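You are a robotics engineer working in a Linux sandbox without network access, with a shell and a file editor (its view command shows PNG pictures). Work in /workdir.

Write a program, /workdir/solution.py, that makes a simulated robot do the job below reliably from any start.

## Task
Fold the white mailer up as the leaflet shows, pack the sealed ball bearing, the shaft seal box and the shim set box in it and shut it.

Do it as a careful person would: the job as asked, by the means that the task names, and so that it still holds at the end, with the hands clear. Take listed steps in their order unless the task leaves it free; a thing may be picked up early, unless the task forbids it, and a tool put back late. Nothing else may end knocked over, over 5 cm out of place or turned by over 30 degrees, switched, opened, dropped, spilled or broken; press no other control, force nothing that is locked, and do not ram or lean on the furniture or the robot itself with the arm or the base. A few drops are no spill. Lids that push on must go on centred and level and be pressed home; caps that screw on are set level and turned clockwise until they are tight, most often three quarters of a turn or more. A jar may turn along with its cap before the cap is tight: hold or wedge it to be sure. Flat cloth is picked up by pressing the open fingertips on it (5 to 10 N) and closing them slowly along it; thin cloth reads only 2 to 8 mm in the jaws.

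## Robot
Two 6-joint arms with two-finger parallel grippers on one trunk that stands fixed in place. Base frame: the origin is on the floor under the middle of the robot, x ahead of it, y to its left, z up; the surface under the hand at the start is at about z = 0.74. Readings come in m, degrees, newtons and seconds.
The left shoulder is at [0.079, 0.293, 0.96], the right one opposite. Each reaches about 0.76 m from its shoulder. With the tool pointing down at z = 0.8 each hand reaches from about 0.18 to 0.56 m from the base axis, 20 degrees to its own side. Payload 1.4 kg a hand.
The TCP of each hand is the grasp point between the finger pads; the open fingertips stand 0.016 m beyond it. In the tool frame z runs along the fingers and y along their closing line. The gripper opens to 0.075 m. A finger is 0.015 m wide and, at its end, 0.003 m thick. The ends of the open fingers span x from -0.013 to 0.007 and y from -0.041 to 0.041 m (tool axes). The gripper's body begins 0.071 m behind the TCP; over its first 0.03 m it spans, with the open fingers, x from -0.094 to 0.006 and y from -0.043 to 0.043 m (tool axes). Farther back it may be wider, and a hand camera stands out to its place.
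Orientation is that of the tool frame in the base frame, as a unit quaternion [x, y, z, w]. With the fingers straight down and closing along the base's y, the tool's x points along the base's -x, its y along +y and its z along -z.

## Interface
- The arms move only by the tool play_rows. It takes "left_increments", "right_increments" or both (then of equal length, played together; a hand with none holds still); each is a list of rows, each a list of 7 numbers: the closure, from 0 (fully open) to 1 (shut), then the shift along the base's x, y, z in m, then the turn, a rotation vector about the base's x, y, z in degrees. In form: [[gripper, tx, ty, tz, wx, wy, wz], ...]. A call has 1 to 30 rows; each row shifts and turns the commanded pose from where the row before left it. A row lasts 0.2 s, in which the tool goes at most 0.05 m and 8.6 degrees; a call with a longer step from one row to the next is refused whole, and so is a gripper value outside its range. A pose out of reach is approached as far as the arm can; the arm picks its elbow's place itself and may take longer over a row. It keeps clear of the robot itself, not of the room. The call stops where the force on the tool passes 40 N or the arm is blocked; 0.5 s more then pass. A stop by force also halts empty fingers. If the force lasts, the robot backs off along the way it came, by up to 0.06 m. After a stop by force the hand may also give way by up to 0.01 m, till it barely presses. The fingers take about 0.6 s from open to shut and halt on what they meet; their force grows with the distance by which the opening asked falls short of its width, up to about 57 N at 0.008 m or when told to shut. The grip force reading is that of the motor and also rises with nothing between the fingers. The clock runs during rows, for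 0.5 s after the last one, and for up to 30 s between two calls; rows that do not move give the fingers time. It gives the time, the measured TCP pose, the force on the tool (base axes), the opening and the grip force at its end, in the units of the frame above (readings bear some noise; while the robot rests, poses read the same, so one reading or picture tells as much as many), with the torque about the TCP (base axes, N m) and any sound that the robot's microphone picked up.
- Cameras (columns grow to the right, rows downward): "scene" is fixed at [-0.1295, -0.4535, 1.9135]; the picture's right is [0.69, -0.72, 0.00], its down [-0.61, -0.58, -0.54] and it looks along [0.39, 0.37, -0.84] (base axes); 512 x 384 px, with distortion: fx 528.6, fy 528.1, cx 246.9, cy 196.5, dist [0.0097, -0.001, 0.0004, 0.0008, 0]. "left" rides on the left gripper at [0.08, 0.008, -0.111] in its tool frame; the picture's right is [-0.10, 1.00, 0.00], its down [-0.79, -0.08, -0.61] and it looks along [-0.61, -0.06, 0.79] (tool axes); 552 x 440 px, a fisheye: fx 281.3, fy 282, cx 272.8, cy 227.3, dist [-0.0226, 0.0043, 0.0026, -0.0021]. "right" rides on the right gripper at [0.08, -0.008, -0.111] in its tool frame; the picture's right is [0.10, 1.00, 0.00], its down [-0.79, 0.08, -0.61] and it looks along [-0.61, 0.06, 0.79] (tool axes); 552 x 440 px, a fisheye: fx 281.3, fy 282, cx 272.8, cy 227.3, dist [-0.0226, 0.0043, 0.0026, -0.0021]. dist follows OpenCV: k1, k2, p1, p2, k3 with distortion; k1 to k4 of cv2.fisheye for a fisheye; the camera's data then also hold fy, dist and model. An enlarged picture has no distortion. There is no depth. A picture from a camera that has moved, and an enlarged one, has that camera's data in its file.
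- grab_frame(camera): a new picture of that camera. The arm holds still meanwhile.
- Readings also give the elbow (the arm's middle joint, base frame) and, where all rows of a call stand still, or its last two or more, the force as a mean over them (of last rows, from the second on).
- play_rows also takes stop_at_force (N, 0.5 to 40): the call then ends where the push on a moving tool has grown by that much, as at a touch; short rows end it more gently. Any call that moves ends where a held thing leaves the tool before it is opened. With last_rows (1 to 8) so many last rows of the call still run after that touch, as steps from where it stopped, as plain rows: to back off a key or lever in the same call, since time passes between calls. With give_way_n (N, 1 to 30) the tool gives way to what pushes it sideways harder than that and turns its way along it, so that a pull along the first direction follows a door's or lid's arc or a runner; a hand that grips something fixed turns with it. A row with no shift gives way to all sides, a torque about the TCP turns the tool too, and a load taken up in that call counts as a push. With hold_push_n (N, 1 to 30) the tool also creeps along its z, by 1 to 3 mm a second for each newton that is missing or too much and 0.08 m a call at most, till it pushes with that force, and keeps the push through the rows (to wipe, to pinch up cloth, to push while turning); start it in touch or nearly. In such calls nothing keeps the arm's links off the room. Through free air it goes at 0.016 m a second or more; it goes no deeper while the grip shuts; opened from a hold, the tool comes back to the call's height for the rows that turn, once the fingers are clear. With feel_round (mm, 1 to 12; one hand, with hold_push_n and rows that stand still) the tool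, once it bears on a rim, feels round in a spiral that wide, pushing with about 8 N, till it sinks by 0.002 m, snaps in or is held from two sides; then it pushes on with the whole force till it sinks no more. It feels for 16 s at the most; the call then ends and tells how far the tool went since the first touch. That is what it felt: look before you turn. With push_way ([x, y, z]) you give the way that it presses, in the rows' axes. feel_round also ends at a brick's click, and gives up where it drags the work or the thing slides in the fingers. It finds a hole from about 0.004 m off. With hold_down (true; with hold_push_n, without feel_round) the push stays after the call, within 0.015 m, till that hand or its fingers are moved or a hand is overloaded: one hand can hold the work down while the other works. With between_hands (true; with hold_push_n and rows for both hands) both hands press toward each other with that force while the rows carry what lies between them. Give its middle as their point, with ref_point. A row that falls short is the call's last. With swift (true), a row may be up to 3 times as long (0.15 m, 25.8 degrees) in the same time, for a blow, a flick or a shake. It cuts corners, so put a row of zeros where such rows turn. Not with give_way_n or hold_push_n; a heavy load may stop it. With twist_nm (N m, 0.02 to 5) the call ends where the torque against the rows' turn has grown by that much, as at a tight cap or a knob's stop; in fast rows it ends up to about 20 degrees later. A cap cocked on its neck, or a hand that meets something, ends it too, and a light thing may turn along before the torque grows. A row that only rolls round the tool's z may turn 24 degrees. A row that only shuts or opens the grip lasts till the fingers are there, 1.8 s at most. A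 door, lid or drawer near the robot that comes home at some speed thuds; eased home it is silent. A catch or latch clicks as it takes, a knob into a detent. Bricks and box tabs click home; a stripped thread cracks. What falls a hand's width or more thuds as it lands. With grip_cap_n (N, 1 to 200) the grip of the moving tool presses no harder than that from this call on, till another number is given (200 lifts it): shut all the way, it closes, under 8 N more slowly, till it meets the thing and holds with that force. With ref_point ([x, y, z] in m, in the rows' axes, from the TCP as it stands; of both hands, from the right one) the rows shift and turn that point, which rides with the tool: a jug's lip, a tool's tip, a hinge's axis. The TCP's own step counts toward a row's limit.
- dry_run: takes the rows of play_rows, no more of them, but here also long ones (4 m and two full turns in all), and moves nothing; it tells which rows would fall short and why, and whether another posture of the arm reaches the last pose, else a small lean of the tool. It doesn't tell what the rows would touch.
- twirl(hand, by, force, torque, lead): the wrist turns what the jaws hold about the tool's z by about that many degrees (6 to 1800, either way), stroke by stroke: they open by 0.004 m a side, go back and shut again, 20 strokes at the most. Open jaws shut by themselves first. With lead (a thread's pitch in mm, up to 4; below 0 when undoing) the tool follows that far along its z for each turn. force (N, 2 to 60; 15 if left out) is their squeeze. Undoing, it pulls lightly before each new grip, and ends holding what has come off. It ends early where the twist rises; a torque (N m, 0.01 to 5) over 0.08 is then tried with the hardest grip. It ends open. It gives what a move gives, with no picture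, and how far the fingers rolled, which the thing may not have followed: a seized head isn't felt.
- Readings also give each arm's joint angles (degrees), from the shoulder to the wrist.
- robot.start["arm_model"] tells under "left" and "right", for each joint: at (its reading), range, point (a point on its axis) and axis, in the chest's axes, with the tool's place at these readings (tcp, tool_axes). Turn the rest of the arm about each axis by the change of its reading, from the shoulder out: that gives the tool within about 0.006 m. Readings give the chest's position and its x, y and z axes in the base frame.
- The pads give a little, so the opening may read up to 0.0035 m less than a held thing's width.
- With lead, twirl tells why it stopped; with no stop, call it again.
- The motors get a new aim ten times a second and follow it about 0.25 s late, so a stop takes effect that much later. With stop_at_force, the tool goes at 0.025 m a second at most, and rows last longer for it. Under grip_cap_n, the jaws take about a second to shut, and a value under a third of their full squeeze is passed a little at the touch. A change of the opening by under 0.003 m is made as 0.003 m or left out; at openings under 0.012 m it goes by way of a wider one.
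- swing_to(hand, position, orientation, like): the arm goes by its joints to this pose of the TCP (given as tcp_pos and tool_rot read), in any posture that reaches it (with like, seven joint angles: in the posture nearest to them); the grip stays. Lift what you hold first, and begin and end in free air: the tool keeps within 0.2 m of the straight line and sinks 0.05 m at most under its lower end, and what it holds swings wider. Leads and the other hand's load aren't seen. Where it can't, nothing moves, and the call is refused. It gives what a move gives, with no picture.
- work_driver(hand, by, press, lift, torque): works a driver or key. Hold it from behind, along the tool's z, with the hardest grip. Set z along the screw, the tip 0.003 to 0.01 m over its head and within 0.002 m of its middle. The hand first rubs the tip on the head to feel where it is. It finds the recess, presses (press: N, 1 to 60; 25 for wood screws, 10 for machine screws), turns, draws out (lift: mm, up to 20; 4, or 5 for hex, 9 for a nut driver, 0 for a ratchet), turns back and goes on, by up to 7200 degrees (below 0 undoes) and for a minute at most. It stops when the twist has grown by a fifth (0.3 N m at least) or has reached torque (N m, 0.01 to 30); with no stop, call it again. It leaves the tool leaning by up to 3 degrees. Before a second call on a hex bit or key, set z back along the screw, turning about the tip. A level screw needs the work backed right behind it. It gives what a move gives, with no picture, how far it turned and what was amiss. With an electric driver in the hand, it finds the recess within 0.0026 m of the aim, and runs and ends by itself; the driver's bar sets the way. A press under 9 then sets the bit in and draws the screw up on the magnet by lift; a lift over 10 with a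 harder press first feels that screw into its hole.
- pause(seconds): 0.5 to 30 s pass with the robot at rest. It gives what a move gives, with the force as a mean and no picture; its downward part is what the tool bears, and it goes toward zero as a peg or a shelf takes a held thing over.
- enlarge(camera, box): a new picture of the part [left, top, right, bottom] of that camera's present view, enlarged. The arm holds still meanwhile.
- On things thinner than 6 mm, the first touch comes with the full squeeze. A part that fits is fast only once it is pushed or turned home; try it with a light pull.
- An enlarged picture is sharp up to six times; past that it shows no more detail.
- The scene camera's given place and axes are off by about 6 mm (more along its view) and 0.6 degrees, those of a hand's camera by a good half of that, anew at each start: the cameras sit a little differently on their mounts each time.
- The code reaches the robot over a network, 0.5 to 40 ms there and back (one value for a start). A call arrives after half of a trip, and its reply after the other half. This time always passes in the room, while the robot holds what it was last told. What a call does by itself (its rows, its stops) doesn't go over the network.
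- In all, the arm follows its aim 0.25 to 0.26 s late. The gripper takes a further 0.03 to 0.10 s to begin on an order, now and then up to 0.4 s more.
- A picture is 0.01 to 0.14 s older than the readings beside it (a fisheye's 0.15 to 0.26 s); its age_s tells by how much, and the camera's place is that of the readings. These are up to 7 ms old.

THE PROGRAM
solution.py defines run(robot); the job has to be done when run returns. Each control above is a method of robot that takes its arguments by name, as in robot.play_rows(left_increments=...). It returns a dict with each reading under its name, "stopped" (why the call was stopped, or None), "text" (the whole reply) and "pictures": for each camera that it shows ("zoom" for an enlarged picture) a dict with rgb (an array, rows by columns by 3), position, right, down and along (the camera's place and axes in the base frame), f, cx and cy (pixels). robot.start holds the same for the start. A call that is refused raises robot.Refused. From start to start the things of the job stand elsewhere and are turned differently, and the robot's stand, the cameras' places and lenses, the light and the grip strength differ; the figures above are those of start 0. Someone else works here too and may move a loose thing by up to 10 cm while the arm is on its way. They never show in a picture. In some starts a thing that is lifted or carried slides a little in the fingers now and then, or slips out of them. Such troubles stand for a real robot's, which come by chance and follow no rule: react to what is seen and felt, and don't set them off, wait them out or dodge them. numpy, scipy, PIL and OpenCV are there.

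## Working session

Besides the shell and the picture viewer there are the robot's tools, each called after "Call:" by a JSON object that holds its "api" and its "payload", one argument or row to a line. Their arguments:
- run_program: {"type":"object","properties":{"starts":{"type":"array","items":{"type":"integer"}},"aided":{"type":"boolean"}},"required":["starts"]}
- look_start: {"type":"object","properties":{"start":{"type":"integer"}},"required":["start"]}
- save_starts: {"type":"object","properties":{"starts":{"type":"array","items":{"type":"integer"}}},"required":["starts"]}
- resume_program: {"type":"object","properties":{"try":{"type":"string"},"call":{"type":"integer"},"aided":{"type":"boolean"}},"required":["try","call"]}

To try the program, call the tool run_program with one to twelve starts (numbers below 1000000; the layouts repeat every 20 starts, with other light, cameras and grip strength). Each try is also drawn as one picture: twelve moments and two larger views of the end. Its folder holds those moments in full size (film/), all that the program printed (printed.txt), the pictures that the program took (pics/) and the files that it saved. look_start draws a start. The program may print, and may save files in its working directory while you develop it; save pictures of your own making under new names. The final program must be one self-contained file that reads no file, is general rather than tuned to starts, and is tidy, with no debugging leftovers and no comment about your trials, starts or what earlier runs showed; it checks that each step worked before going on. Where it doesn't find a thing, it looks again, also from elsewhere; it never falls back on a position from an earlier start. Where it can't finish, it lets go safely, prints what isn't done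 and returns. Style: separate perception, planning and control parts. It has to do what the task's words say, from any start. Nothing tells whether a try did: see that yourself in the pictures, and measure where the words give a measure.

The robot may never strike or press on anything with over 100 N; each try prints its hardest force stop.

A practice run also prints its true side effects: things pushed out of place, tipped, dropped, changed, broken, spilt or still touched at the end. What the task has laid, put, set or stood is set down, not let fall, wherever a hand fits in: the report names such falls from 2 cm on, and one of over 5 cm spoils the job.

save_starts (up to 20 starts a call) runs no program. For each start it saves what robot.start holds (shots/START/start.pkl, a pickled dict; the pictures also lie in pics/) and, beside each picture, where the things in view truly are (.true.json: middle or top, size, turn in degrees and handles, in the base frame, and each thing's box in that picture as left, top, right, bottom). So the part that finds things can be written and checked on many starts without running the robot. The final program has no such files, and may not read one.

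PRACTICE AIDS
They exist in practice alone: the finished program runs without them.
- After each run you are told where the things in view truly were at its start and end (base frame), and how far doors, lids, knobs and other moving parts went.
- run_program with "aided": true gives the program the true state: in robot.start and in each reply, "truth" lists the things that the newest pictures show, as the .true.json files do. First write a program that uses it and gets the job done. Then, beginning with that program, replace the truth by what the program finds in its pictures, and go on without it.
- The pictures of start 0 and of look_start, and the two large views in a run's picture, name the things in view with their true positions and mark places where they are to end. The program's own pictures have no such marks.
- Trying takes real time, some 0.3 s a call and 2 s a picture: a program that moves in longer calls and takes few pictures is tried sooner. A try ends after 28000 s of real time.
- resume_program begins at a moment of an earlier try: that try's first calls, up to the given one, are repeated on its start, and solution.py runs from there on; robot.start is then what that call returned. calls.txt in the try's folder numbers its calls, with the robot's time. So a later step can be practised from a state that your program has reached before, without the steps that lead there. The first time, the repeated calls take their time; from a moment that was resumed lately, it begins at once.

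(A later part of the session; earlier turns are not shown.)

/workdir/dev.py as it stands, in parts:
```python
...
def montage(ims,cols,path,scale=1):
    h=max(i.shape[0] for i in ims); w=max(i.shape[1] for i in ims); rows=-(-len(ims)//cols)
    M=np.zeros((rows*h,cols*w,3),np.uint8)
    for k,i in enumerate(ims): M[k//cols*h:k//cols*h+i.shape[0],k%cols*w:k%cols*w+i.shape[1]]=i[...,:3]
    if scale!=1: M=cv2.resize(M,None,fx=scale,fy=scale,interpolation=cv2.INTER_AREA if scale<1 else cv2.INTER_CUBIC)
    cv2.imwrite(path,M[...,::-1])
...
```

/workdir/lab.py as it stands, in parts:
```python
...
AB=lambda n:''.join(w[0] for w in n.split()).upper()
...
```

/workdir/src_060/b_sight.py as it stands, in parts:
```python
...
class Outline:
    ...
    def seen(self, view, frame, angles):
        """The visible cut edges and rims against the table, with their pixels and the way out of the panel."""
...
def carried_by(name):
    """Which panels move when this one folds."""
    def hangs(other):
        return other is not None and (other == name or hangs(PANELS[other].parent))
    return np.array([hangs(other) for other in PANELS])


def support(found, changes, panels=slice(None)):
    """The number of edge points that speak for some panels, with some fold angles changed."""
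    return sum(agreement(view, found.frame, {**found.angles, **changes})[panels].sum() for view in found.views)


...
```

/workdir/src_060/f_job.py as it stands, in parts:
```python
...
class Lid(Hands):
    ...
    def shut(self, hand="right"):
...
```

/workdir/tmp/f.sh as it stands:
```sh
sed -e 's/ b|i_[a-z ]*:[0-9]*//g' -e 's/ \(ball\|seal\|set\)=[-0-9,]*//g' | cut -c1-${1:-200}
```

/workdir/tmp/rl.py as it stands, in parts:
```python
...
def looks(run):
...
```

```bash
cd /workdir && cat src/b_sight.py
```

```text
# ======================================================================================
# Perception
# ======================================================================================


def camera_pose(picture):
    return pose(nearest_rotation(np.column_stack([picture[k] for k in ("right", "down", "along")])), picture["position"])


def white_of(picture):
    """The colour that white card has in a camera."""
    low = picture["rgb"].min(2)
    return np.median(picture["rgb"][low >= np.percentile(low, 90)], 0).astype(np.float32)


def read_at(image, pixels):
    flat = pixels.reshape(len(pixels), -1, 2).astype(np.float32)
    return cv2.remap(image, flat, None, cv2.INTER_LINEAR).reshape(pixels.shape[:-1])


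class View:
    """A hand camera's picture, sorted into card, table and the brown of cut edges."""

    def __init__(self, picture, place, white):
        self.place = place
        self.focal = np.array([picture["f"], picture.get("fy", picture["f"])])
        self.centre = np.array([picture["cx"], picture["cy"]])
        self.fisheye = picture["dist"] if picture.get("model") == "fisheye" else None
        self.colour = cv2.GaussianBlur(picture["rgb"].astype(np.float32), (0, 0), 0.7) / white
        red, green, blue = self.colour.transpose(2, 0, 1)
        high, low = self.colour.max(2), self.colour.min(2)
        self.light = (red + blue) / 2
        self.table = ((green - red > 0.07 * (green + red) + 0.01) & (green > blue)).astype(np.float32)
        self.card = ((high - low < 0.14 * high) & (low > 0.42)).astype(np.float32) * (1 - self.table)
        self.brown = cv2.morphologyEx(np.maximum(red - blue, 0) * (red > green), cv2.MORPH_TOPHAT, np.ones((13, 13)))
        self.near_brown = cv2.dilate((self.brown > 0.09).astype(np.float32), np.ones((5, 5)))

    def placed(self, place):
        view = copy.copy(self)
        view.place = place
        return view

    def tinted(self, name):
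        """Where the picture has the colour of a part."""
        red, green, blue = self.colour.transpose(2, 0, 1) + 0.02
        return {"yellow": (green > 1.5 * blue) & (red > 1.05 * green) & (red < 1.7 * green),
                "purple": (red > 1.12 * green) & (blue > 1.12 * green) & (blue < 1.4 * red),
                "blue": (blue > 1.1 * green) & (blue > 1.12 * red)}[name].astype(np.uint8)

    def project(self, points):
        """The pixels of points in the base frame."""
        x = apply(inverse(self.place), points)
        if self.fisheye is None:
            return x[..., :2] / np.maximum(x[..., 2:], 1e-3) * self.focal + self.centre
        radius = np.linalg.norm(x[..., :2], axis=-1, keepdims=True) + 1e-12
        angle = np.minimum(np.arctan2(radius, x[..., 2:]), 1.5)
        bent = angle * np.polyval([*self.fisheye[::-1], 1], angle ** 2)
        return x[..., :2] / radius * bent * self.focal + self.centre

    def from_above(self, image, xs, ys, z):
        """An image laid out on a level plane, with a row for each x and a column for each y."""
        grid = np.stack([*np.meshgrid(xs, ys, indexing="ij"), np.full((len(xs), len(ys)), z)], -1)
        return cv2.remap(image, self.project(grid).astype(np.float32), None, cv2.INTER_LINEAR)


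class Outline:
    """Points along the edges of all panels, and which of them a camera sees."""

    NAMES = list(PANELS)
    CORNER = np.array([-140.0, -245.0])

    def __init__(self):
        self.labels = np.full((900, 980), 255, np.uint8)
        for index, panel in enumerate(PANELS.values()):
            cv2.fillPoly(self.labels, [((np.array(panel.outline) - self.CORNER)[:, ::-1] * 32).astype(np.int32)], index, shift=4)
        samples = [sample for index in range(len(PANELS)) for sample in self.along(index)]
        self.panel, self.point, self.normal, self.cut = map(np.array, zip(*samples))

    def label(self, uv):
        cells = np.clip(np.nan_to_num((uv - self.CORNER) * 2 + 0.5), 0, np.array(self.labels.shape) - 1).astype(int)
        return self.labels[cells[..., 0], cells[..., 1]]

    def along(self, index):
        name = self.NAMES[index]
        corners = np.array(PANELS[name].outline)
        joined = [i for i, other in enumerate(self.NAMES) if name == PANELS[other].parent or other == PANELS[name].parent]
        sense = np.sign(cv2.contourArea(corners.astype(np.float32), True))
        for a, b in zip(corners, np.roll(corners, -1, 0)):
            count, normal = int(np.linalg.norm(b - a) / 4), unit([b[1] - a[1], a[0] - b[0]]) * sense
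            for t in (np.arange(count) + 0.5) / count:
                u, v = point = a + t * (b - a)
                if abs(v) < 228 or not 17 < abs(u) < 47:
                    yield index, np.r_[point, CARD / 2] * MM, np.r_[normal, 0], self.label(point + normal) not in joined

    def poses(self, frame, angles):
        found = {None: frame}
        for name, panel in PANELS.items():
            found[name] = found[panel.parent] @ hinge_pose(name, angles.get(name, 0))
        return np.array([found[name] for name in PANELS])

    def depth(self, poses, eye, points):
        """Where the lines from the eye to these points (at 1) first meet a panel."""
        nearest = np.full(len(points), np.inf)
        for index, place in enumerate(poses):
            start, rays = apply(inverse(place), eye) / MM, (points - eye) @ place[:3, :3] / MM
            t = (CARD * (start[2] > CARD / 2) - start[2]) / (rays[:, 2] + 1e-12)
            hit = (t > 0) & (self.label(start[:2] + t[:, None] * rays[:, :2]) == index)
            nearest = np.where(hit, np.minimum(nearest, t), nearest)
        return nearest

    def seen(self, view, frame, angles):
        """The visible cut edges and rims against the table, with their pixels and the way out of the panel."""
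        poses, eye = self.poses(frame, angles), view.place[:3, 3]
        rots = poses[self.panel, :3, :3]
        middle = np.einsum("nij,nj->ni", rots, self.point) + poses[self.panel, :3, 3]
        normal, up = np.einsum("nij,nj->ni", rots, self.normal), rots[:, :, 2]
        rays = middle - eye
        pixel = np.linalg.norm(rays, axis=1) / view.focal[0]
        rays /= np.linalg.norm(rays, axis=1, keepdims=True)
        side = np.cross(rays, np.cross(normal, up))
        length = np.linalg.norm(side, axis=1)
        side *= (np.sign((side * normal).sum(1)) / (length + 1e-9))[:, None]
        cut = self.cut & ((rays * normal).sum(1) < 0) & (CARD * MM * abs((side * up).sum(1)) > 1.3 * pixel)
        rise = np.where(cut, 0, -np.sign((rays * up).sum(1)) * CARD / 2 * MM)
        place, out = middle + rise[:, None] * up, np.maximum(3.5 * pixel, 3 * MM)[:, None] * side
        inside, outside, face = np.split(self.depth(poses, eye, np.vstack([place - out, place + out, middle + MM * normal])), 3)
        rim = np.isinf(outside) & (abs(inside - 1) < 0.08) & ((side * normal).sum(1) > 0.25)
        pixels = view.project(place)
        keep = np.where(cut, face > 0.99, rim) & (length > 0.35)
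        keep &= ((pixels > 5) & (pixels < np.array(view.light.shape[::-1]) - 6)).all(1)
        along = view.project(place + MM * np.cross(normal, up)) - pixels
        way = along[:, ::-1] * [1, -1] / (np.linalg.norm(along, axis=1, keepdims=True) + 1e-9)
        way *= np.sign(((view.project(place + out) - pixels) * way).sum(1))[:, None]
        local = self.point + rise[:, None] * [0, 0, 1]
        return Edges(*(part[keep] for part in (self.panel, local, cut, pixels, way)))


Edges = namedtuple("Edges", "panel point cut pixels way")
Fit = namedtuple("Fit", "frame angles views spread matched")
OUTLINE = Outline()


def match(view, edges, reach):
    """How far (pixels) along its way the picture has each edge, and whether it has it at all."""
    steps = np.arange(-reach - 3, reach + 3.1, 0.5)
    pixels = edges.pixels[:, None] + edges.way[:, None] * steps[:, None]
    beside = 1.5 * edges.way[:, None, ::-1] * [1, -1]
    light, card, table = (read_at(image, pixels) for image in (view.light, view.card, view.table))
    brown = sum(read_at(view.brown, pixels + k * beside) for k in (-1, 0, 1)) / 3
    rims = (light[:, 4:-8] - light[:, 8:-4]) * (card[:, :-12] > 0.5) * (table[:, 12:] > 0.5)
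    cuts = (brown[:, 4:-8] + brown[:, 6:-6] + brown[:, 8:-4]) / 2
    answer, steps = np.where(edges.cut[:, None], cuts, rims), steps[6:-6]
    best = np.argmax(answer * (1 - 0.5 * abs(steps) / reach), 1)
    near = abs(steps - steps[best, None]) <= 2.5
    peak = (answer * near).max(1)
    weight = np.maximum(answer - 0.6 * peak[:, None], 0) * near + 1e-12
    return weight @ steps / weight.sum(1), (peak > 0.09) & (abs(steps[best]) < reach)


def agreement(view, frame, angles):
    """For each panel, the number of its edge points that the picture bears out, less those that it denies."""
    edges = OUTLINE.seen(view, frame, angles)
    if not len(edges.panel):
        return np.zeros(len(PANELS))
    inside, outside = edges.pixels - 3 * edges.way, edges.pixels + 3 * edges.way
    rims = read_at(view.card, inside) * read_at(view.table, outside) - read_at(view.table, inside)
    brown = read_at(view.near_brown, edges.pixels)
    cuts = brown - 0.7 * (1 - brown) * (read_at(view.card, edges.pixels) + read_at(view.table, edges.pixels))
    return np.bincount(edges.panel, np.where(edges.cut, cuts, rims), len(PANELS))


def fit(views, frame, angles, doubts, loose=(20, 6), slack=(1.5, 0.3), reaches=(14, 9, 5, 3, 2)):
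    """Fits the mailer's pose and fold angles to pictures.

    doubts says by how many degrees some angles may be off; loose, how far (mm, degrees) the mailer may have slid;
    slack, how far each camera may be from its known place."""
    names = list(doubts)
    prior = 1 / np.r_[loose[0], loose, list(doubts.values()), np.tile(np.repeat(slack, 3), len(views))] ** 2

    def state(x, index=None):
        own = np.zeros(6) if index is None else x[3 + len(names):].reshape(-1, 6)[index]
        return (frame @ pose(rot_z(x[2]), [*x[:2] * MM, 0]) @ pose(exp_rot(np.radians(own[3:])), own[:3] * MM),
                {**angles, **{name: angles.get(name, 0) + change for name, change in zip(names, x[3:])}})

    def offsets(x, index, edges):
        poses = OUTLINE.poses(*state(x, index))[edges.panel]
        places = np.einsum("nij,nj->ni", poses[:, :3, :3], edges.point) + poses[:, :3, 3]
        return ((views[index].project(places) - edges.pixels) * edges.way).sum(1)

    x, information, matched = np.zeros(len(prior)), np.diag(prior), 0
    for reach in reaches:
        parts = []
        for index, view in enumerate(views):
            edges = OUTLINE.seen(view, *state(x, index))
            if len(edges.panel) >= 10:
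                slopes = [offsets(x + 0.01 * step, index, edges) / 0.01 for step in np.eye(len(x))]
                parts.append((*match(view, edges, reach), np.column_stack(slopes)))
        if not parts:
            break
        shift, found, slopes = map(np.concatenate, zip(*parts))
        move = np.zeros(len(x))
        for width in (1, 0.5, 0.25, 0.25):
            weight = 0.3 * found / (1 + ((slopes @ move - shift) / (width * reach)) ** 2) ** 2
            information = slopes.T @ (slopes * weight[:, None]) + np.diag(prior)
            move = np.linalg.solve(information, slopes.T @ (weight * shift) - prior * x)
        x, matched = x + move, int((found & (abs(slopes @ move - shift) < 1)).sum())
    frame_found, angles_found = state(x)
    aligned = [view.placed(frame_found @ inverse(state(x, index)[0]) @ view.place) for index, view in enumerate(views)]
    return Fit(frame_found, angles_found, aligned, np.sqrt(np.diag(np.linalg.inv(information))), matched)


def carried_by(name):
    """Which panels move when this one folds."""
    def hangs(other):
        return other is not None and (other == name or hangs(PANELS[other].parent))
    return np.array([hangs(other) for other in PANELS])


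def support(found, changes, panels=slice(None)):
    """The number of edge points that speak for some panels, with some fold angles changed."""
    return sum(agreement(view, found.frame, {**found.angles, **changes})[panels].sum() for view in found.views)


def merit(found):
    """The share of the edges in view that the pictures bear out."""
    return support(found, {}) / (1 + sum(len(OUTLINE.seen(view, found.frame, found.angles).panel) for view in found.views))


def read_mailer(views, frame, angles, expect):
    """Fits the mailer from the angles that a step should have left, and checks each of these against all others."""
    sprung = [name for name, angle in angles.items() if angle not in (0, 90)]
    doubts = {**dict.fromkeys(sprung, 3), **dict.fromkeys(expect, 8)}
    found = fit(views, frame, {**angles, **expect}, doubts)
    if support(found, angles) > support(found, {}) + 20:
        found = fit(views, frame, angles, doubts)
    for name, angle in expect.items():
        choices = [found.angles[name], *range(min(angle - 40, -15), max(angle + 40, 15), 3)]
        scores = [support(found, {name: choice}, carried_by(name)) for choice in choices]
        if max(scores) > scores[0] + 0.2 * abs(scores[0]) + 5:
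            found = fit(views, found.frame, {**found.angles, name: choices[np.argmax(scores)]}, doubts)
    return found


def find_blank(view):
    """The pose of the flat blank that agrees best with a picture."""
    cell = 4
    xs, ys = np.arange(-200, 1000, cell) * MM, np.arange(-750, 750, cell) * MM
    ground = view.from_above(view.card - view.table, xs, ys, TABLE)
    span = np.arange(-330, 331, cell)
    grid, best = np.stack(np.meshgrid(span, span, indexing="ij"), -1), (-1, None)
    for yaw in range(-90, 91, 3):
        shape = (OUTLINE.label(grid @ rot_z(yaw)[:2, :2]) < 255).astype(np.float32)
        shape = cv2.morphologyEx(shape, cv2.MORPH_CLOSE, np.ones((3, 3)))
        pattern = 2.5 * shape - 1.5 * cv2.dilate(shape, np.ones((13, 13)))
        scores = cv2.matchTemplate(ground, pattern.astype(np.float32), cv2.TM_CCORR) / abs(pattern).sum()
        row, column = np.unravel_index(scores.argmax(), scores.shape)
        if scores.max() > best[0]:
            best = scores.max(), pose(rot_z(yaw), [xs[row] + 330 * MM, ys[column] + 330 * MM, TABLE])
    return best[1]


def find_mailer(views, frame, angles):
    """The pose, up to 12 cm from this one, at which the partly folded mailer covers card and is ringed by table."""
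    poses, shifts = OUTLINE.poses(frame, angles), np.arange(-120, 121, 8) * MM
    shifts = np.stack([*np.meshgrid(shifts, shifts), np.zeros((len(shifts),) * 2)], -1).reshape(-1, 1, 3)
    edge = np.einsum("nij,nj->ni", poses[OUTLINE.panel, :3, :3], OUTLINE.point - 8 * MM * OUTLINE.normal) + poses[OUTLINE.panel, :3, 3]
    ground = apply(frame, np.mgrid[-200:400:12, -300:301:12, :1].reshape(3, -1).T * MM)
    yaws, scores = np.arange(-36, 37, 4), 0
    for view in views:
        hidden = np.isfinite(OUTLINE.depth(poses, view.place[:3, 3], ground)).reshape(50, -1).astype(np.uint8)
        ring = ground[(cv2.dilate(hidden, np.ones((5, 5))) > hidden).ravel()]
        for points, image in ((edge[::4], view.card - view.table), (ring, view.table - view.card)):
            turned = [apply(frame @ pose(rot_z(yaw)) @ inverse(frame), points) for yaw in yaws]
            scores = scores + np.array([read_at(image, view.project(part + shifts)).mean(1) for part in turned])
    yaw, shift = np.unravel_index(scores.argmax(), scores.shape)
    return pose(place=shifts[shift, 0]) @ frame @ pose(rot_z(yaws[yaw]))


PLOT = 5
GROUND = np.moveaxis(np.mgrid[100:800:PLOT, -650:650:PLOT], 0, -1)


def bare_table(views):
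    """The plots of the ground that at least two pictures show as table."""
    return sum(view.from_above(view.table, GROUND[:, 0, 0] * MM, GROUND[0, :, 1] * MM, TABLE) for view in views) > 1.5


CELL = 1.5
XS, YS = np.arange(100, 800, CELL) * MM, np.arange(-650, 650, CELL) * MM


def find_carton(view, part, floor):
    """The pose of a small carton and how well (up to 1) its outline fits. What its foot and its top share is its plan."""
    mask = view.tinted(part.colour)
    cv2.drawContours(mask, cv2.findContours(mask, cv2.RETR_EXTERNAL, cv2.CHAIN_APPROX_SIMPLE)[0], -1, 1, -1)
    plan = np.minimum(*(view.from_above(mask.astype(np.float32), XS, YS, floor + z * MM) for z in (0, part.size[2])))
    best = None, 0
    for outline in cv2.findContours((plan > 0.5).astype(np.uint8), cv2.RETR_EXTERNAL, cv2.CHAIN_APPROX_SIMPLE)[0]:
        (column, row), sides, angle = cv2.minAreaRect(outline)
        ratios = (np.sort(sides)[::-1] * CELL + 0.1) / part.size[:2]
        score = np.minimum(ratios, 1 / ratios).prod() * cv2.contourArea(outline) / max(np.prod(sides), 1)
        if score > best[1]:
            place = XS[0] + row * CELL * MM, YS[0] + column * CELL * MM, floor
            best = pose(rot_z(90 * (sides[0] > sides[1]) - angle), place), score
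    return best


def find_bearing(view, part, floor):
    """The pose of the bearing and how much (up to 1) of its blue seal shows as a ring."""
    plan = view.from_above(view.tinted(part.colour).astype(np.float32), XS, YS, floor + part.size[2] * MM)
    span = np.arange(-27, 28) * CELL
    radius = np.hypot(*np.meshgrid(span, span))
    ring, rest = abs(radius - 21.5) < 2, (radius < 13) | (abs(radius - 35) < 5)
    scores = cv2.filter2D(plan, -1, (ring / ring.sum() - 2 * rest / rest.sum()).astype(np.float32))
    row, column = np.unravel_index(cv2.GaussianBlur(scores, (0, 0), 1).argmax(), scores.shape)
    return pose(place=[XS[row], YS[column], floor]), scores[row, column]


def find_part(view, part, floor=TABLE):
    return (find_bearing if part.colour == "blue" else find_carton)(view, part, floor)


def find_tip(view, near):
    """The pixel of a dark fingertip's apex against an even, lighter ground, or None."""
    left, top = np.round(near).astype(int) - [16, 16]
    patch = cv2.resize(view.colour[top:top + 36, left:left + 33, 1], None, fx=4, fy=4, interpolation=cv2.INTER_CUBIC)
    ground, finger = np.percentile(patch[:24], 20), np.percentile(patch, 2)
    labels = cv2.connectedComponents((patch < (ground + finger) / 2).astype(np.uint8))[1]
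    if ground < 1.5 * finger or not labels[-1].any():
        return None
    rows, columns = np.nonzero(labels == np.bincount(labels[-1][labels[-1] > 0]).argmax())
    apex = np.array([columns[rows < rows.min() + 12].mean(), rows.min() - 0.5])
    above = patch[max(rows.min() - 24, 0):max(rows.min() - 8, 1), max(int(apex[0]) - 24, 0):int(apex[0]) + 24]
    slim = np.ptp(columns[rows < rows.min() + 24]) < 48
    return (apex - 1.5) / 4 + [left, top] if slim and rows.min() > 8 and abs(above / ground - 1).max() < 0.25 else None


# A picture from a hand: the arm's joints and their sag, and the view placed in the tool's frame.
Shot = namedtuple("Shot", "hand q sag lens")
APEXES = np.array([(7, -39.3, 16), (7, 39.3, 16)]) * MM


def find_tips(lenses):
    """The pixels of both open fingertips, from several pictures of one camera."""
    found = [[find_tip(lens, near) for lens in lenses] for near in lenses[0].project(APEXES)]
    return np.array([np.median([tip for tip in tips if tip is not None] or [[np.nan] * 2], 0) for tips in found])


def calibrate(chains, sightings, frame):
    """The errors of both arms and the blank's pose that explain shots of the blank, and how far these scatter."""
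    lenses = {hand: [shot.lens for shot, _ in sightings if shot.hand == hand] for hand in HANDS}
    tips = {hand: find_tips(lenses[hand]) for hand in HANDS}

    def state(x):
        errors = {hand: Errors(chains[hand], part * Errors.DOUBT) for hand, part in zip(HANDS, np.split(x[3:], 2))}
        return errors, pose(rot_z(heading(frame) + 5 * x[2]), [*frame[:2, 3] + 30 * MM * x[:2], TABLE])

    def misses(x):
        errors, place = state(x)
        found = [x]
        for shot, blank in sightings:
            felt = errors[shot.hand].true_pose(shot.q, shot.sag)
            seen = place @ inverse(shot.lens.place @ errors[shot.hand].camera @ blank)
            found += [apply(felt - seen, np.array(TIP) * MM) / MM, log_rot(felt[:3, :3] @ seen[:3, :3].T) / np.radians(0.2)]
        for hand in HANDS:
            lens = lenses[hand][-1]
            found.append(np.nan_to_num(lens.placed(lens.place @ errors[hand].camera).project(APEXES) - tips[hand]).ravel() / 0.6)
        return np.concatenate(found)

    first = least_squares(misses, np.zeros(3 + 2 * len(Errors.DOUBT)), max_nfev=6)
    best = least_squares(misses, first.x, loss="soft_l1", f_scale=2, max_nfev=6)
    return *state(best.x), np.sqrt(np.mean(best.fun[len(best.x):] ** 2))
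```

```bash
cd /workdir && ls -t tmp/*.py | head -30; grep -l looks.pkl tmp/*.py *.py; ls runs | tail -45 | tr '\n' ' '; cat pics.py; df -h /workdir | tail -1
```

```text
tmp/lk.py
tmp/roll.py
tmp/st.py
tmp/fuzz.py
tmp/e1.py
tmp/g2.py
tmp/g1.py
tmp/e2.py
tmp/slot.py
tmp/sol.py
tmp/ed.py
tmp/r0.py
tmp/exp_old.py
tmp/lab_old.py
tmp/rl2.py
tmp/rl.py
tmp/t2.py
tmp/t1.py
tmp/w1.py
tmp/t0.py
tmp/mk.py
tmp/i3.py
tmp/i2.py
tmp/views.py
tmp/i1.py
tmp/i0.py
tmp/r2.py
tmp/r1.py
tmp/x9.py
tmp/f2.py
tmp/lab_old.py
tmp/rl.py
tmp/slot.py
lab.py
050_start11 051_start11 052_start11 053_start0 053_start16 053_start18 053_start5 054_start13 054_start14 054_start16 054_start3 054_start5 054_start7 055_start13 055_start14 055_start3 055_start7 056_start101 056_start102 057_start24 057_start26 057_start28 057_start29 057_start30 057_start31 057_start32 057_start34 057_start35 057_start37 057_start39 057_start40 058_start34 059_start34 060_start24 060_start29 060_start34 060_start37 060_start41 060_start42 060_start43 060_start45 060_start47 060_start53 060_start56 060_start58 """python3 pics.py run call,call,... [cols] [scale] [crop]: montage of the pictures at these call numbers"""
import sys,glob,pickle,dev,cv2
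run=sorted(glob.glob(f'/workdir/runs/{sys.argv[1].strip("-")}*'))[-1]; st,log=pickle.load(open(run+'/log.pkl','rb')); n0=st.get('n0',0); ims=[]
for i in sys.argv[2].split(','):
    k=int(i)-1-n0
    while log[k][0]!='pic': k+=1
    im=log[k][2]['rgb'].copy()
    if len(sys.argv)>5: x0,y0,x1,y1=map(int,sys.argv[5].split(',')); im=im[y0:y1,x0:x1].copy()
    cv2.putText(im,f'{k+1+n0} {log[k][1][0]}',(4,18),0,.6,(255,255,0),2); ims.append(im)
dev.montage(ims,int(sys.argv[3]) if len(sys.argv)>3 else 3,'/workdir/tmp/a.png',float(sys.argv[4]) if len(sys.argv)>4 else 1)
/dev/vda        252G  5.7G   76G   7% /
```

```bash
cd /workdir
sed -n '/^PANELS/,/^def hinge_pose/p' src/a_geometry.py | head -70; grep -n "^Part\|^PARTS" -A4 src/a_geometry.py
```

```text
PANELS = make_panels()


def hinge_pose(name, angle):
262:Part = namedtuple("Part", "name colour hand size symmetry squeeze across places")
263:PARTS = [Part("shim set box", "yellow", "right", (70, 40, 17), 180, 10, True, (-40, -40)),
264-         Part("shaft seal box", "purple", "right", (50, 50, 18), 90, 10, False, (18, -8)),
265-         Part("sealed ball bearing", "blue", "left", (55, 55, 20), 15, 25, False, (-54, -47))]
```

```bash
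cd /workdir && cat tmp/lk.py tmp/rl.py; sed -n '/^def make_panels/,/^PANELS/p' src/a_geometry.py
```

```text
import pickle,sys
sys.path.insert(0,'/workdir')
from lab import *
for s in sys.argv[1:]:
    f=sorted(glob.glob(f'ck/{s}_*'),key=os.path.getmtime)
    for p in f[::-1]:
        c=pickle.load(open(p,'rb'))
        if c['done'][-1]=='fold the left ears': print(s,c['n'],{AB(k):(round(c['eyes']['angles'][k]),round(c['truth'][k]['now'])) for k in ('back wall','front wall','right back ear','left back ear')}); break
"""replays the looks of runs"""
from views import *
def looks(run):
    st,log=pickle.load(open(run+'/log.pkl','rb')); n0=st.get('n0',0); A=Arms(type('R',(),dict(start=st)))
    for n,(frame,angles,a,k),places,errors,white in pickle.load(open(run+'/looks.pkl','rb')):
        V=[]; T={}
        for l in log[:n-n0]:
            if l[0]=='pic':
                for t in l[3] or []: T[t['name'].replace('white mailer ','').replace('tuck flap','tuck')]=t
        for l in log[n-n0-2:n-n0]:
            h=l[1]; arm=A.arm[h]; q=read_joints(l[4],h); mount=inverse(arm.chain.forward(q))@camera_pose(l[2])
            V.append(View(l[2],errors[h].true_pose(q,arm.chain.sag(q))@mount@errors[h].camera,white[h]))
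        yield n,V,frame,angles,(a[0] if a else {}),T
if __name__=='__main__':
  for r in sys.argv[1:]:
   for run in sorted(glob.glob(f'/workdir/runs/{r}*')):
    for n,V,frame,angles,expect,T in looks(run):
        t=time.process_time(); f=read_mailer(V,frame,angles,expect); t1=time.process_time()
        off=pose(place=[.06,-.07,0])@frame@pose(rot_z(14)); g=read_mailer(V,off,angles,expect); t2=time.process_time(); w=inverse(f.frame)@find_mailer(V,off,f.angles); t3=time.process_time()
        print(run[-11:],n,f'merit {merit(f):.2f} m{f.matched} wrong {merit(g):.2f} m{g.matched} wide {w[:2,3]/MM} {heading(w):.0f} {t1-t:.1f}s {t3-t2:.1f}s',' '.join(f"{AB(k)}={x:.0f}/{T.get(k,{}).get('now',0):.0f}" for k,x in f.angles.items() if k in expect or (k in T and abs(x-T[k].get('now',0))>5)))
def make_panels():
    ear = [(64.6, 94.8), (122, 94.8), (120.1, 127.5), (106, 152.3), (69, 152.3), (64.6, 148.2)]
    wing = [(127.2, 86.8), (237.4, 86.8), (218.3, 140.7), (176.6, 140.7), (161.8, 132), (150.8, 124.2),
            (139.6, 114.2), (132.6, 105.2), (128.4, 96.2)]
    front = [(-61.5, 95), (-124.2, 95), (-124.2, 11.5), (-119, 10.2), (-115, 6.4), (-113.3, 0.5)]
    tuck = [(300.6, 60.6), (298.8, 69.2), (293.8, 76.6), (286.6, 81.2), (278.4, 82.7), (244, 82.7)]
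    panels = {
        "floor": Panel(None, None, None, [(-61.5, -98.3), (61.5, -98.3), (61.5, 98.3), (-61.5, 98.3)]),
        "front wall": Panel("floor", (-61.5, 0), (0, 1), front + mirrored(front)),
        "back wall": Panel("floor", (61.5, 0), (0, -1), [(61.5, -95), (124.8, -95), (124.8, 95), (61.5, 95)]),
        "lid": Panel("back wall", (124.8, 0), (0, -1), [(124.8, -87.3), (244, -87.3), (244, 87.3), (124.8, 87.3)]),
        "tuck": Panel("lid", (244, 0), (0, -1), tuck + mirrored(tuck)),
    }
    for side, sign in SIGN.items():
        for name, parent, hinge, outline in (
                ("front ear", "front wall", 94.8, [(-u, v) for u, v in ear][::-1]),
                ("back ear", "back wall", 94.8, ear),
                ("outer wall", "floor", 98.3,
                 [(-61.5, 98.3), (61.5, 98.3), (62.8, 104.5), (62.8, 161.4), (-62.8, 161.4), (-62.8, 104.5)]),
                ("wall top", side + " outer wall", 161.4, [(-58.6, 161.4), (58.6, 161.4), (58.5, 168), (-58.5, 168)]),
                ("inner wall", side + " wall top", 168, [(-58.5, 168), (58.5, 168), (55.8, 228.9), (-55.8, 228.9)]),
                ("lid wing", "lid", 86.8, wing)):
            panels[side + " " + name] = Panel(parent, (0, sign * hinge), (sign, 0),
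                                              outline if sign > 0 else mirrored(outline))
    return panels


PANELS = make_panels()
```

```bash
cd /workdir && cat tmp/views.py | head -20; cat > tmp/v1.py <<'E'
import sys; sys.path.insert(0,'/workdir/tmp')
from rl import *
def draw(f,angles=None):
    ims=[]
    for v in f.views:
        im=np.clip(v.colour*220,0,255).astype(np.uint8).copy(); e=OUTLINE.seen(v,f.frame,angles or f.angles)
        for p,c in zip(e.pixels,e.cut): cv2.circle(im,(int(round(p[0])),int(round(p[1]))),1,(255,0,0) if c else (0,0,255),-1)
        ims.append(im)
    return ims
ims=[]
for run,no,name in (('060_start41',464,'right lid wing'),('060_start41',526,'lid')):
    for n,V,frame,angles,expect,T in looks('/workdir/runs/'+run):
        if n!=no: continue
        sprung=[k for k,a in angles.items() if a not in (0,90)]; doubts={**dict.fromkeys(sprung,3),**dict.fromkeys(expect,8)}
        f=fit(V,frame,{**angles,**expect},doubts); print(expect,{AB(k):round(f.angles[k]) for k in doubts}, 'sup old/new',support(f,angles),support(f,{}))
        print([(c,round(support(f,{name:c},carried_by(name)))) for c in range(-15,125,6)], support(f,{},carried_by(name)))
        print([(c,round(support(f,{name:c}))) for c in range(-15,125,6)])
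        ims+=draw(f)
dev.montage(ims,2,'/workdir/tmp/a.png',1.1)
E
python3 tmp/v1.py
```

```text
import sys,json,pickle,glob; sys.path.insert(0,'/workdir')
from lab import *
N=('sealed ball bearing','shaft seal box','shim set box')
def survey_views(run):
    st,log=pickle.load(open(run+'/log.pkl','rb')); P=[l for l in log if l[0]=='pic'][:16]
    class R:
        start=st
        def grab_frame(s,camera): return {'pictures':{camera:s.cur}}
    r=R(); A=Arms(r); E=Eyes(A); T={}
    c=run+'/cal.pkl'
    if not os.path.exists(c):
        for l in P: r.cur=l[2]; A.reply=l[4]; E.sight_blank(l[1])
        E.calibrate(); pickle.dump(({h:A.arm[h].errors for h in HANDS},E.frame),open(c,'wb'))
    er,E.frame=pickle.load(open(c,'rb')); V=[]
    for h in HANDS: A.arm[h].errors=er[h]
    for l in P:
        r.cur=l[2]; A.reply=l[4]; V.append((l[1],E.view(l[1])))
        for t in l[3] or []: T.setdefault(t['name'],t)
    G=E.frame@inverse(dev.box_frame(T))
    return V,{n:G@pose(rot_z(T[n]['yaw']),T[n]['centre']) for n in N},E
{'right lid wing': 79, 'lid': -60} {'L': -58, 'LLW': 86, 'RLW': 74} sup old/new 170.54550123028457 330.02948538959026
[(-15, -38), (-9, -37), (-3, -35), (3, -33), (9, -30), (15, -30), (21, -26), (27, -24), (33, -22), (39, -19), (45, -11), (51, -6), (57, -12), (63, -17), (69, 12), (75, 15), (81, 17), (87, 20), (93, 23), (99, 25), (105, 30), (111, 29), (117, 21), (123, 15)] 18.176953434944153
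[(-15, 258), (-9, 259), (-3, 261), (3, 263), (9, 266), (15, 266), (21, 270), (27, 272), (33, 275), (39, 278), (45, 290), (51, 306), (57, 286), (63, 295), (69, 324), (75, 327), (81, 329), (87, 331), (93, 334), (99, 337), (105, 343), (111, 342), (117, 334), (123, 327)]
{'lid': 88, 'tuck': 78} {'L': 87, 'T': 74, 'LLW': 89, 'RLW': 89} sup old/new 358.17301704362035 399.2398137152195
[(-15, -52), (-9, 84), (-3, 18), (3, -33), (9, -49), (15, -52), (21, -50), (27, -45), (33, -56), (39, -69), (45, -88), (51, -123), (57, -138), (63, -144), (69, -142), (75, -71), (81, 6), (87, 91), (93, 0), (99, 0), (105, 4), (111, 8), (117, -3), (123, -20)] 96.71308606863022
[(-15, 257), (-9, 394), (-3, 323), (3, 249), (9, 229), (15, 228), (21, 223), (27, 218), (33, 176), (39, 106), (45, 74), (51, 28), (57, 8), (63, -4), (69, -4), (75, 115), (81, 227), (87, 395), (93, 308), (99, 308), (105, 312), (111, 315), (117, 294), (123, 267)]
```

View /workdir/tmp/a.png

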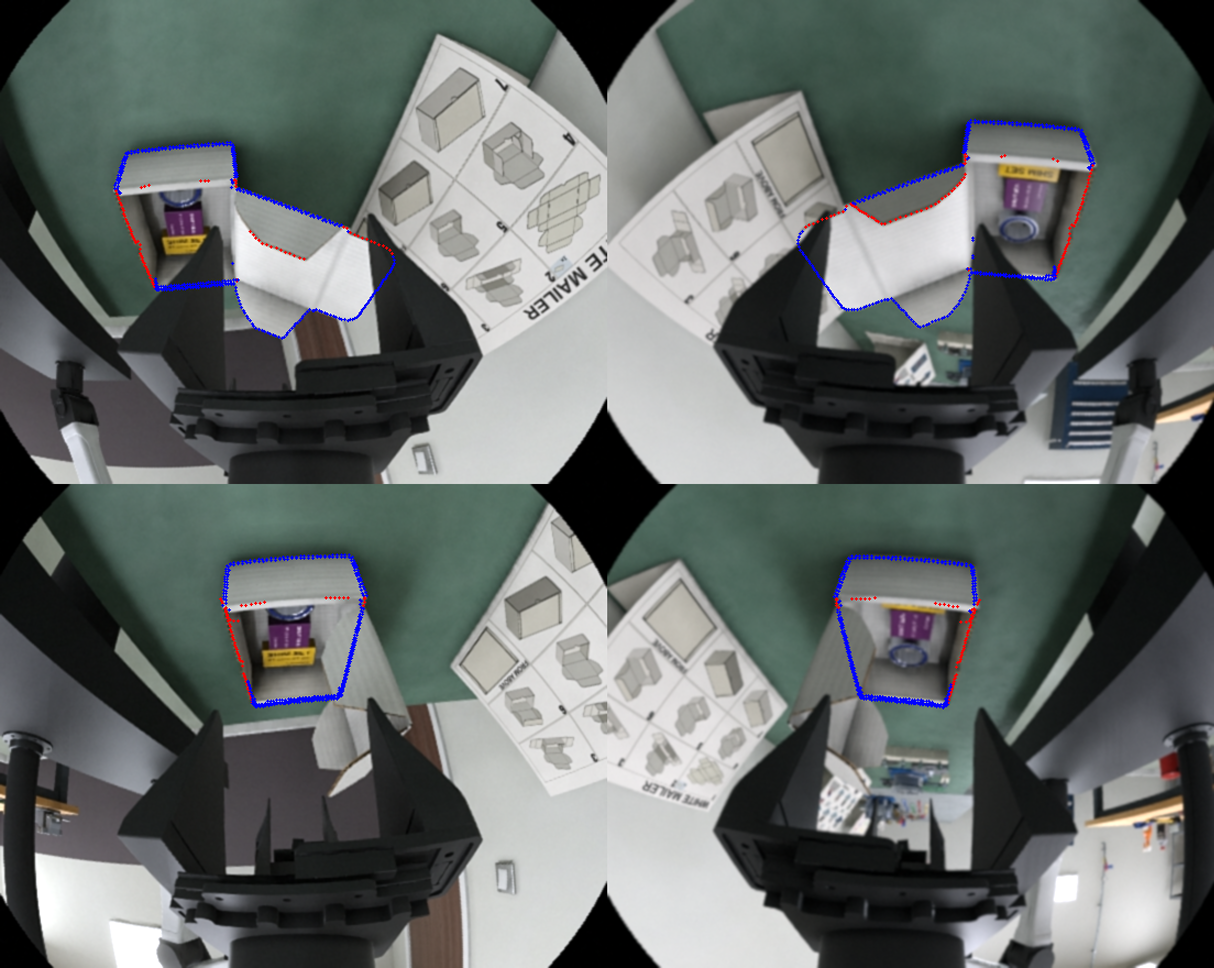

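```bash
cd /workdir && for r in 060_start29 057_start29; do echo "### $r"; awk '/== lay it out/{f=1} /== fold the back wall/{f=0} f' runs/$r/log.txt | sh tmp/f.sh 150 | head -32; done; echo; for d in runs/0{55,57,60}_start*; do echo -n "${d#runs/} "; awk '/== lay it out/{f=1} /== fold the back wall/{f=0} f' $d/log.txt | grep -c "raise_wing:[0-9]* r.*\|pry:" | tr '\n' ' '; awk '/== lay it out/{f=1} /== fold the back wall/{f=0} f' $d/log.txt | grep "pry:" | head -3 | sed 's/.*pry:[0-9]* //' | cut -c1-60 | tr '\n' '|'; echo; done
```

```text
### 060_start29
== lay it out: call 87 t=138 box=328,1,1,y0,t0
-- fold the back wall
[88] travel l(187,56,19) e(-0,1,0) w0 r(192,-119,14) e(-2,-1,-0) w57 box=328,1,1,y0,t0
[92] hold l(187,51,9) e(-0,-4,3) w0 
[93] pry:252 r(192,-110,6) e(-2,3,-2) w57 
[94] pry:253 x1.0+0 r(197,-73,36) e(3,39,17) w57 
[95] pry:253 x0.5-2 r(196,-85,34) e(2,24,6) w57 
[96] pry:253 x0.5-3 r(192,-85,38) e(-2,19,0) w57 
[97] pry:253 x0.5-3 r(191,-84,40) e(-3,18,-1) w57 
[98] pry:254 r(193,-118,28) e(-1,5,-0) w57 
[99] raise_wing:263 r(195,-108,16) e(1,1,4) w57 
[100] raise_wing:264 x1.0+0 r(200,-74,48) e(6,26,17) w57 
[101] raise_wing:264 x0.5-2 r(200,-72,58) e(6,14,14) w57 
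[102] raise_wing:264 x0.5-3 r(195,-58,54) e(1,10,4) w57 
[103] raise_wing:264 x0.5-4 r(194,-45,51) e(-0,9,3) w57 
[104] raise_wing:265 r(194,-125,42) e(-0,-2,-0) w57 
  LOOK[108] True m658 q0.81 at 327,-1,y-0 off -2,-2,y-0.1 RLW=0/0 1.3s
[109] travel l(186,56,20) e(-0,1,1) w0 r(192,-121,14) e(-1,-3,-1) w56 box=329,1,1,y0,t0
[113] hold l(186,52,9) e(-1,-4,2) w0 
[114] pry:252 r(193,-110,6) e(-1,3,-2) w56 
[115] pry:253 x1.0+0 r(193,-73,35) e(-1,39,16) w56 
[116] pry:253 x0.5-2 r(193,-84,32) e(-1,25,4) w56 
[117] pry:253 x0.5-3 r(191,-83,36) e(-3,21,-2) w56 
[118] pry:253 x0.5-3 r(190,-83,38) e(-4,19,-2) w56 
[119] pry:254 r(190,-120,24) e(-4,4,-4) w56 
[120] raise_wing:263 r(195,-109,14) e(1,0,2) w56 
[121] raise_wing:264 x1.0+0 r(205,-74,48) e(11,26,17) w56 
[122] raise_wing:264 x0.5-2 r(198,-75,51) e(4,12,7) w56 
[123] raise_wing:264 x0.5-3 r(194,-59,53) e(0,9,3) w56 
[124] raise_wing:264 x0.5-4 r(193,-45,51) e(-1,9,2) w56 
[125] raise_wing:265 r(193,-125,40) e(-1,-2,-2) w56 
  LOOK[129] True m659 q0.81 at 327,-1,y-0 off -2,-2,y-0.2 RLW=0/0 1.3s
### 057_start29

055_start13 8 r(193,-112,8) e(-1,1,0) w58 |x1.0+0 r(193,-112,17) e(-1,1,-1) w58 RLW=9|x1.0+0 r(192,-109,24) e(-1,-1,-6) w58 RLW=16|
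055_start14 8 r(192,-112,8) e(-2,1,0) w56 |x1.0+0 r(191,-111,16) e(-3,1,-2) w56 RLW=8|x1.0+0 r(191,-108,26) e(-2,0,-4) w57 RLW=19|
055_start3 8 r(192,-113,8) e(-2,0,1) w57 |x1.0+0 r(191,-112,17) e(-3,0,-2) w58 RLW=9|x1.0+0 r(191,-109,24) e(-3,-1,-6) w58 RLW=17|
055_start7 8 r(191,-113,8) e(-3,0,0) w57 |x1.0+0 r(191,-111,16) e(-3,1,-3) w57 RLW=8|x1.0+0 r(191,-110,21) e(-3,-1,-9) w57 RLW=14|
057_start24 8 r(193,-112,9) e(-1,1,1) w57 |x1.0+0 r(192,-112,16) e(-2,0,-2) w57 RLW=8|x1.0+0 r(192,-110,23) e(-1,-2,-7) w58 RLW=15|
057_start26 16 r(194,-114,8) e(0,-1,0) w56 |x1.0+0 r(193,-71,35) e(-1,41,17) w56 |x0.5-2 r(193,-82,32) e(-1,27,4) w56 |
057_start28 8 r(194,-112,7) e(-0,1,-0) w58 |x1.0+0 r(193,-110,18) e(-1,2,-1) w58 RLW=12|x1.0+0 r(193,-107,26) e(-1,1,-3) w58 RLW=22|
057_start29 0 
057_start30 8 r(192,-111,7) e(-2,2,-0) w57 |x1.0+0 r(193,-111,19) e(-1,1,0) w57 RLW=12|x1.0-0 r(193,-108,27) e(-1,1,-3) w57 RLW=21|
057_start31 16 r(196,-81,18) e(2,32,10) w57 |x1.0+0 r(200,-74,36) e(6,39,18) w57 |x0.5-2 r(192,-87,31) e(-2,22,3) w57 |
057_start32 8 r(196,-112,8) e(2,1,1) w57 |x1.0+0 r(196,-110,19) e(2,2,1) w57 RLW=10|x1.0-0 r(196,-108,28) e(2,1,-1) w57 RLW=21|
057_start34 8 r(193,-112,9) e(-1,1,1) w56 |x1.0+0 r(192,-111,16) e(-1,1,-2) w56 RLW=7|x1.0+0 r(192,-109,22) e(-2,-0,-8) w56 RLW=13|
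057_start35 8 r(191,-113,7) e(-3,1,-1) w58 |x1.0+0 r(191,-111,20) e(-3,1,1) w58 RLW=13|x1.0-0 r(191,-108,28) e(-2,0,-2) w58 RLW=21|
057_start37 8 r(193,-113,8) e(-1,-0,0) w57 |x1.0+0 r(193,-111,19) e(-1,1,1) w57 RLW=12|x1.0-0 r(193,-109,27) e(-1,-0,-2) w58 RLW=21|
057_start39 8 r(193,-112,8) e(-1,1,0) w57 |x1.0+0 r(193,-110,18) e(-1,2,-0) w57 RLW=10|x1.0-0 r(193,-108,25) e(-1,0,-5) w57 RLW=18|
057_start40 8 r(192,-113,8) e(-2,0,0) w58 |x1.0+0 r(190,-112,15) e(-4,0,-3) w58 RLW=8|x1.1+0 r(191,-110,22) e(-3,-2,-8) w58 RLW=14|
060_start24 8 r(192,-113,8) e(-2,1,0) w57 |x1.0+0 r(192,-111,18) e(-2,1,-1) w57 RLW=9|x1.0+0 r(192,-109,23) e(-2,-1,-7) w58 RLW=15|
060_start29 48 r(192,-110,6) e(-2,3,-2) w57 |x1.0+0 r(197,-73,36) e(3,39,17) w57 |x0.5-2 r(196,-85,34) e(2,24,6) w57 |
060_start34 8 r(191,-112,8) e(-3,1,1) w56 |x1.0+0 r(192,-111,17) e(-2,1,-2) w56 RLW=8|x1.0+0 r(191,-109,25) e(-3,-0,-5) w56 RLW=16|
060_start37 8 r(194,-113,8) e(-0,1,0) w57 |x1.0+0 r(193,-112,18) e(-1,0,-0) w57 RLW=12|x1.0+0 r(193,-109,27) e(-1,-0,-3) w57 RLW=21|
060_start41 8 r(192,-113,8) e(-2,0,0) w58 |x1.0+0 r(191,-111,16) e(-2,1,-3) w58 RLW=8|x1.1+0 r(191,-110,23) e(-3,-1,-7) w58 RLW=16|
060_start42 8 r(192,-112,9) e(-2,1,1) w58 |x1.0+0 r(192,-111,15) e(-2,1,-3) w58 RLW=7|x1.1+0 r(192,-109,22) e(-2,-1,-8) w58 RLW=13|
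060_start43 8 r(191,-113,8) e(-3,-0,1) w57 |x1.0+0 r(190,-112,18) e(-4,0,-0) w57 RLW=11|x1.0+0 r(190,-110,23) e(-4,-1,-6) w57 RLW=17|
060_start45 8 r(194,-112,9) e(0,1,1) w58 |x1.0+0 r(194,-111,19) e(0,1,1) w58 RLW=11|x1.0-0 r(194,-108,27) e(0,0,-3) w58 RLW=19|
060_start47 8 r(194,-111,8) e(0,2,1) w56 |x1.0+0 r(193,-110,18) e(-1,2,-1) w56 RLW=10|x1.0+0 r(194,-108,25) e(-0,1,-5) w56 RLW=18|
060_start53 8 r(195,-112,8) e(1,1,1) w58 |x1.0+0 r(195,-111,19) e(1,1,1) w58 RLW=11|x1.0-0 r(194,-108,26) e(0,1,-4) w58 RLW=19|
060_start56 8 r(191,-112,8) e(-3,1,0) w57 |x1.0+0 r(190,-112,16) e(-3,0,-2) w57 RLW=9|x1.0+0 r(191,-110,25) e(-3,-1,-5) w57 RLW=18|
060_start58 8 r(192,-110,7) e(-2,3,-0) w58 |x1.0+0 r(192,-110,19) e(-2,3,0) w58 RLW=12|x1.0-0 r(192,-106,28) e(-2,2,-1) w58 RLW=23|
```

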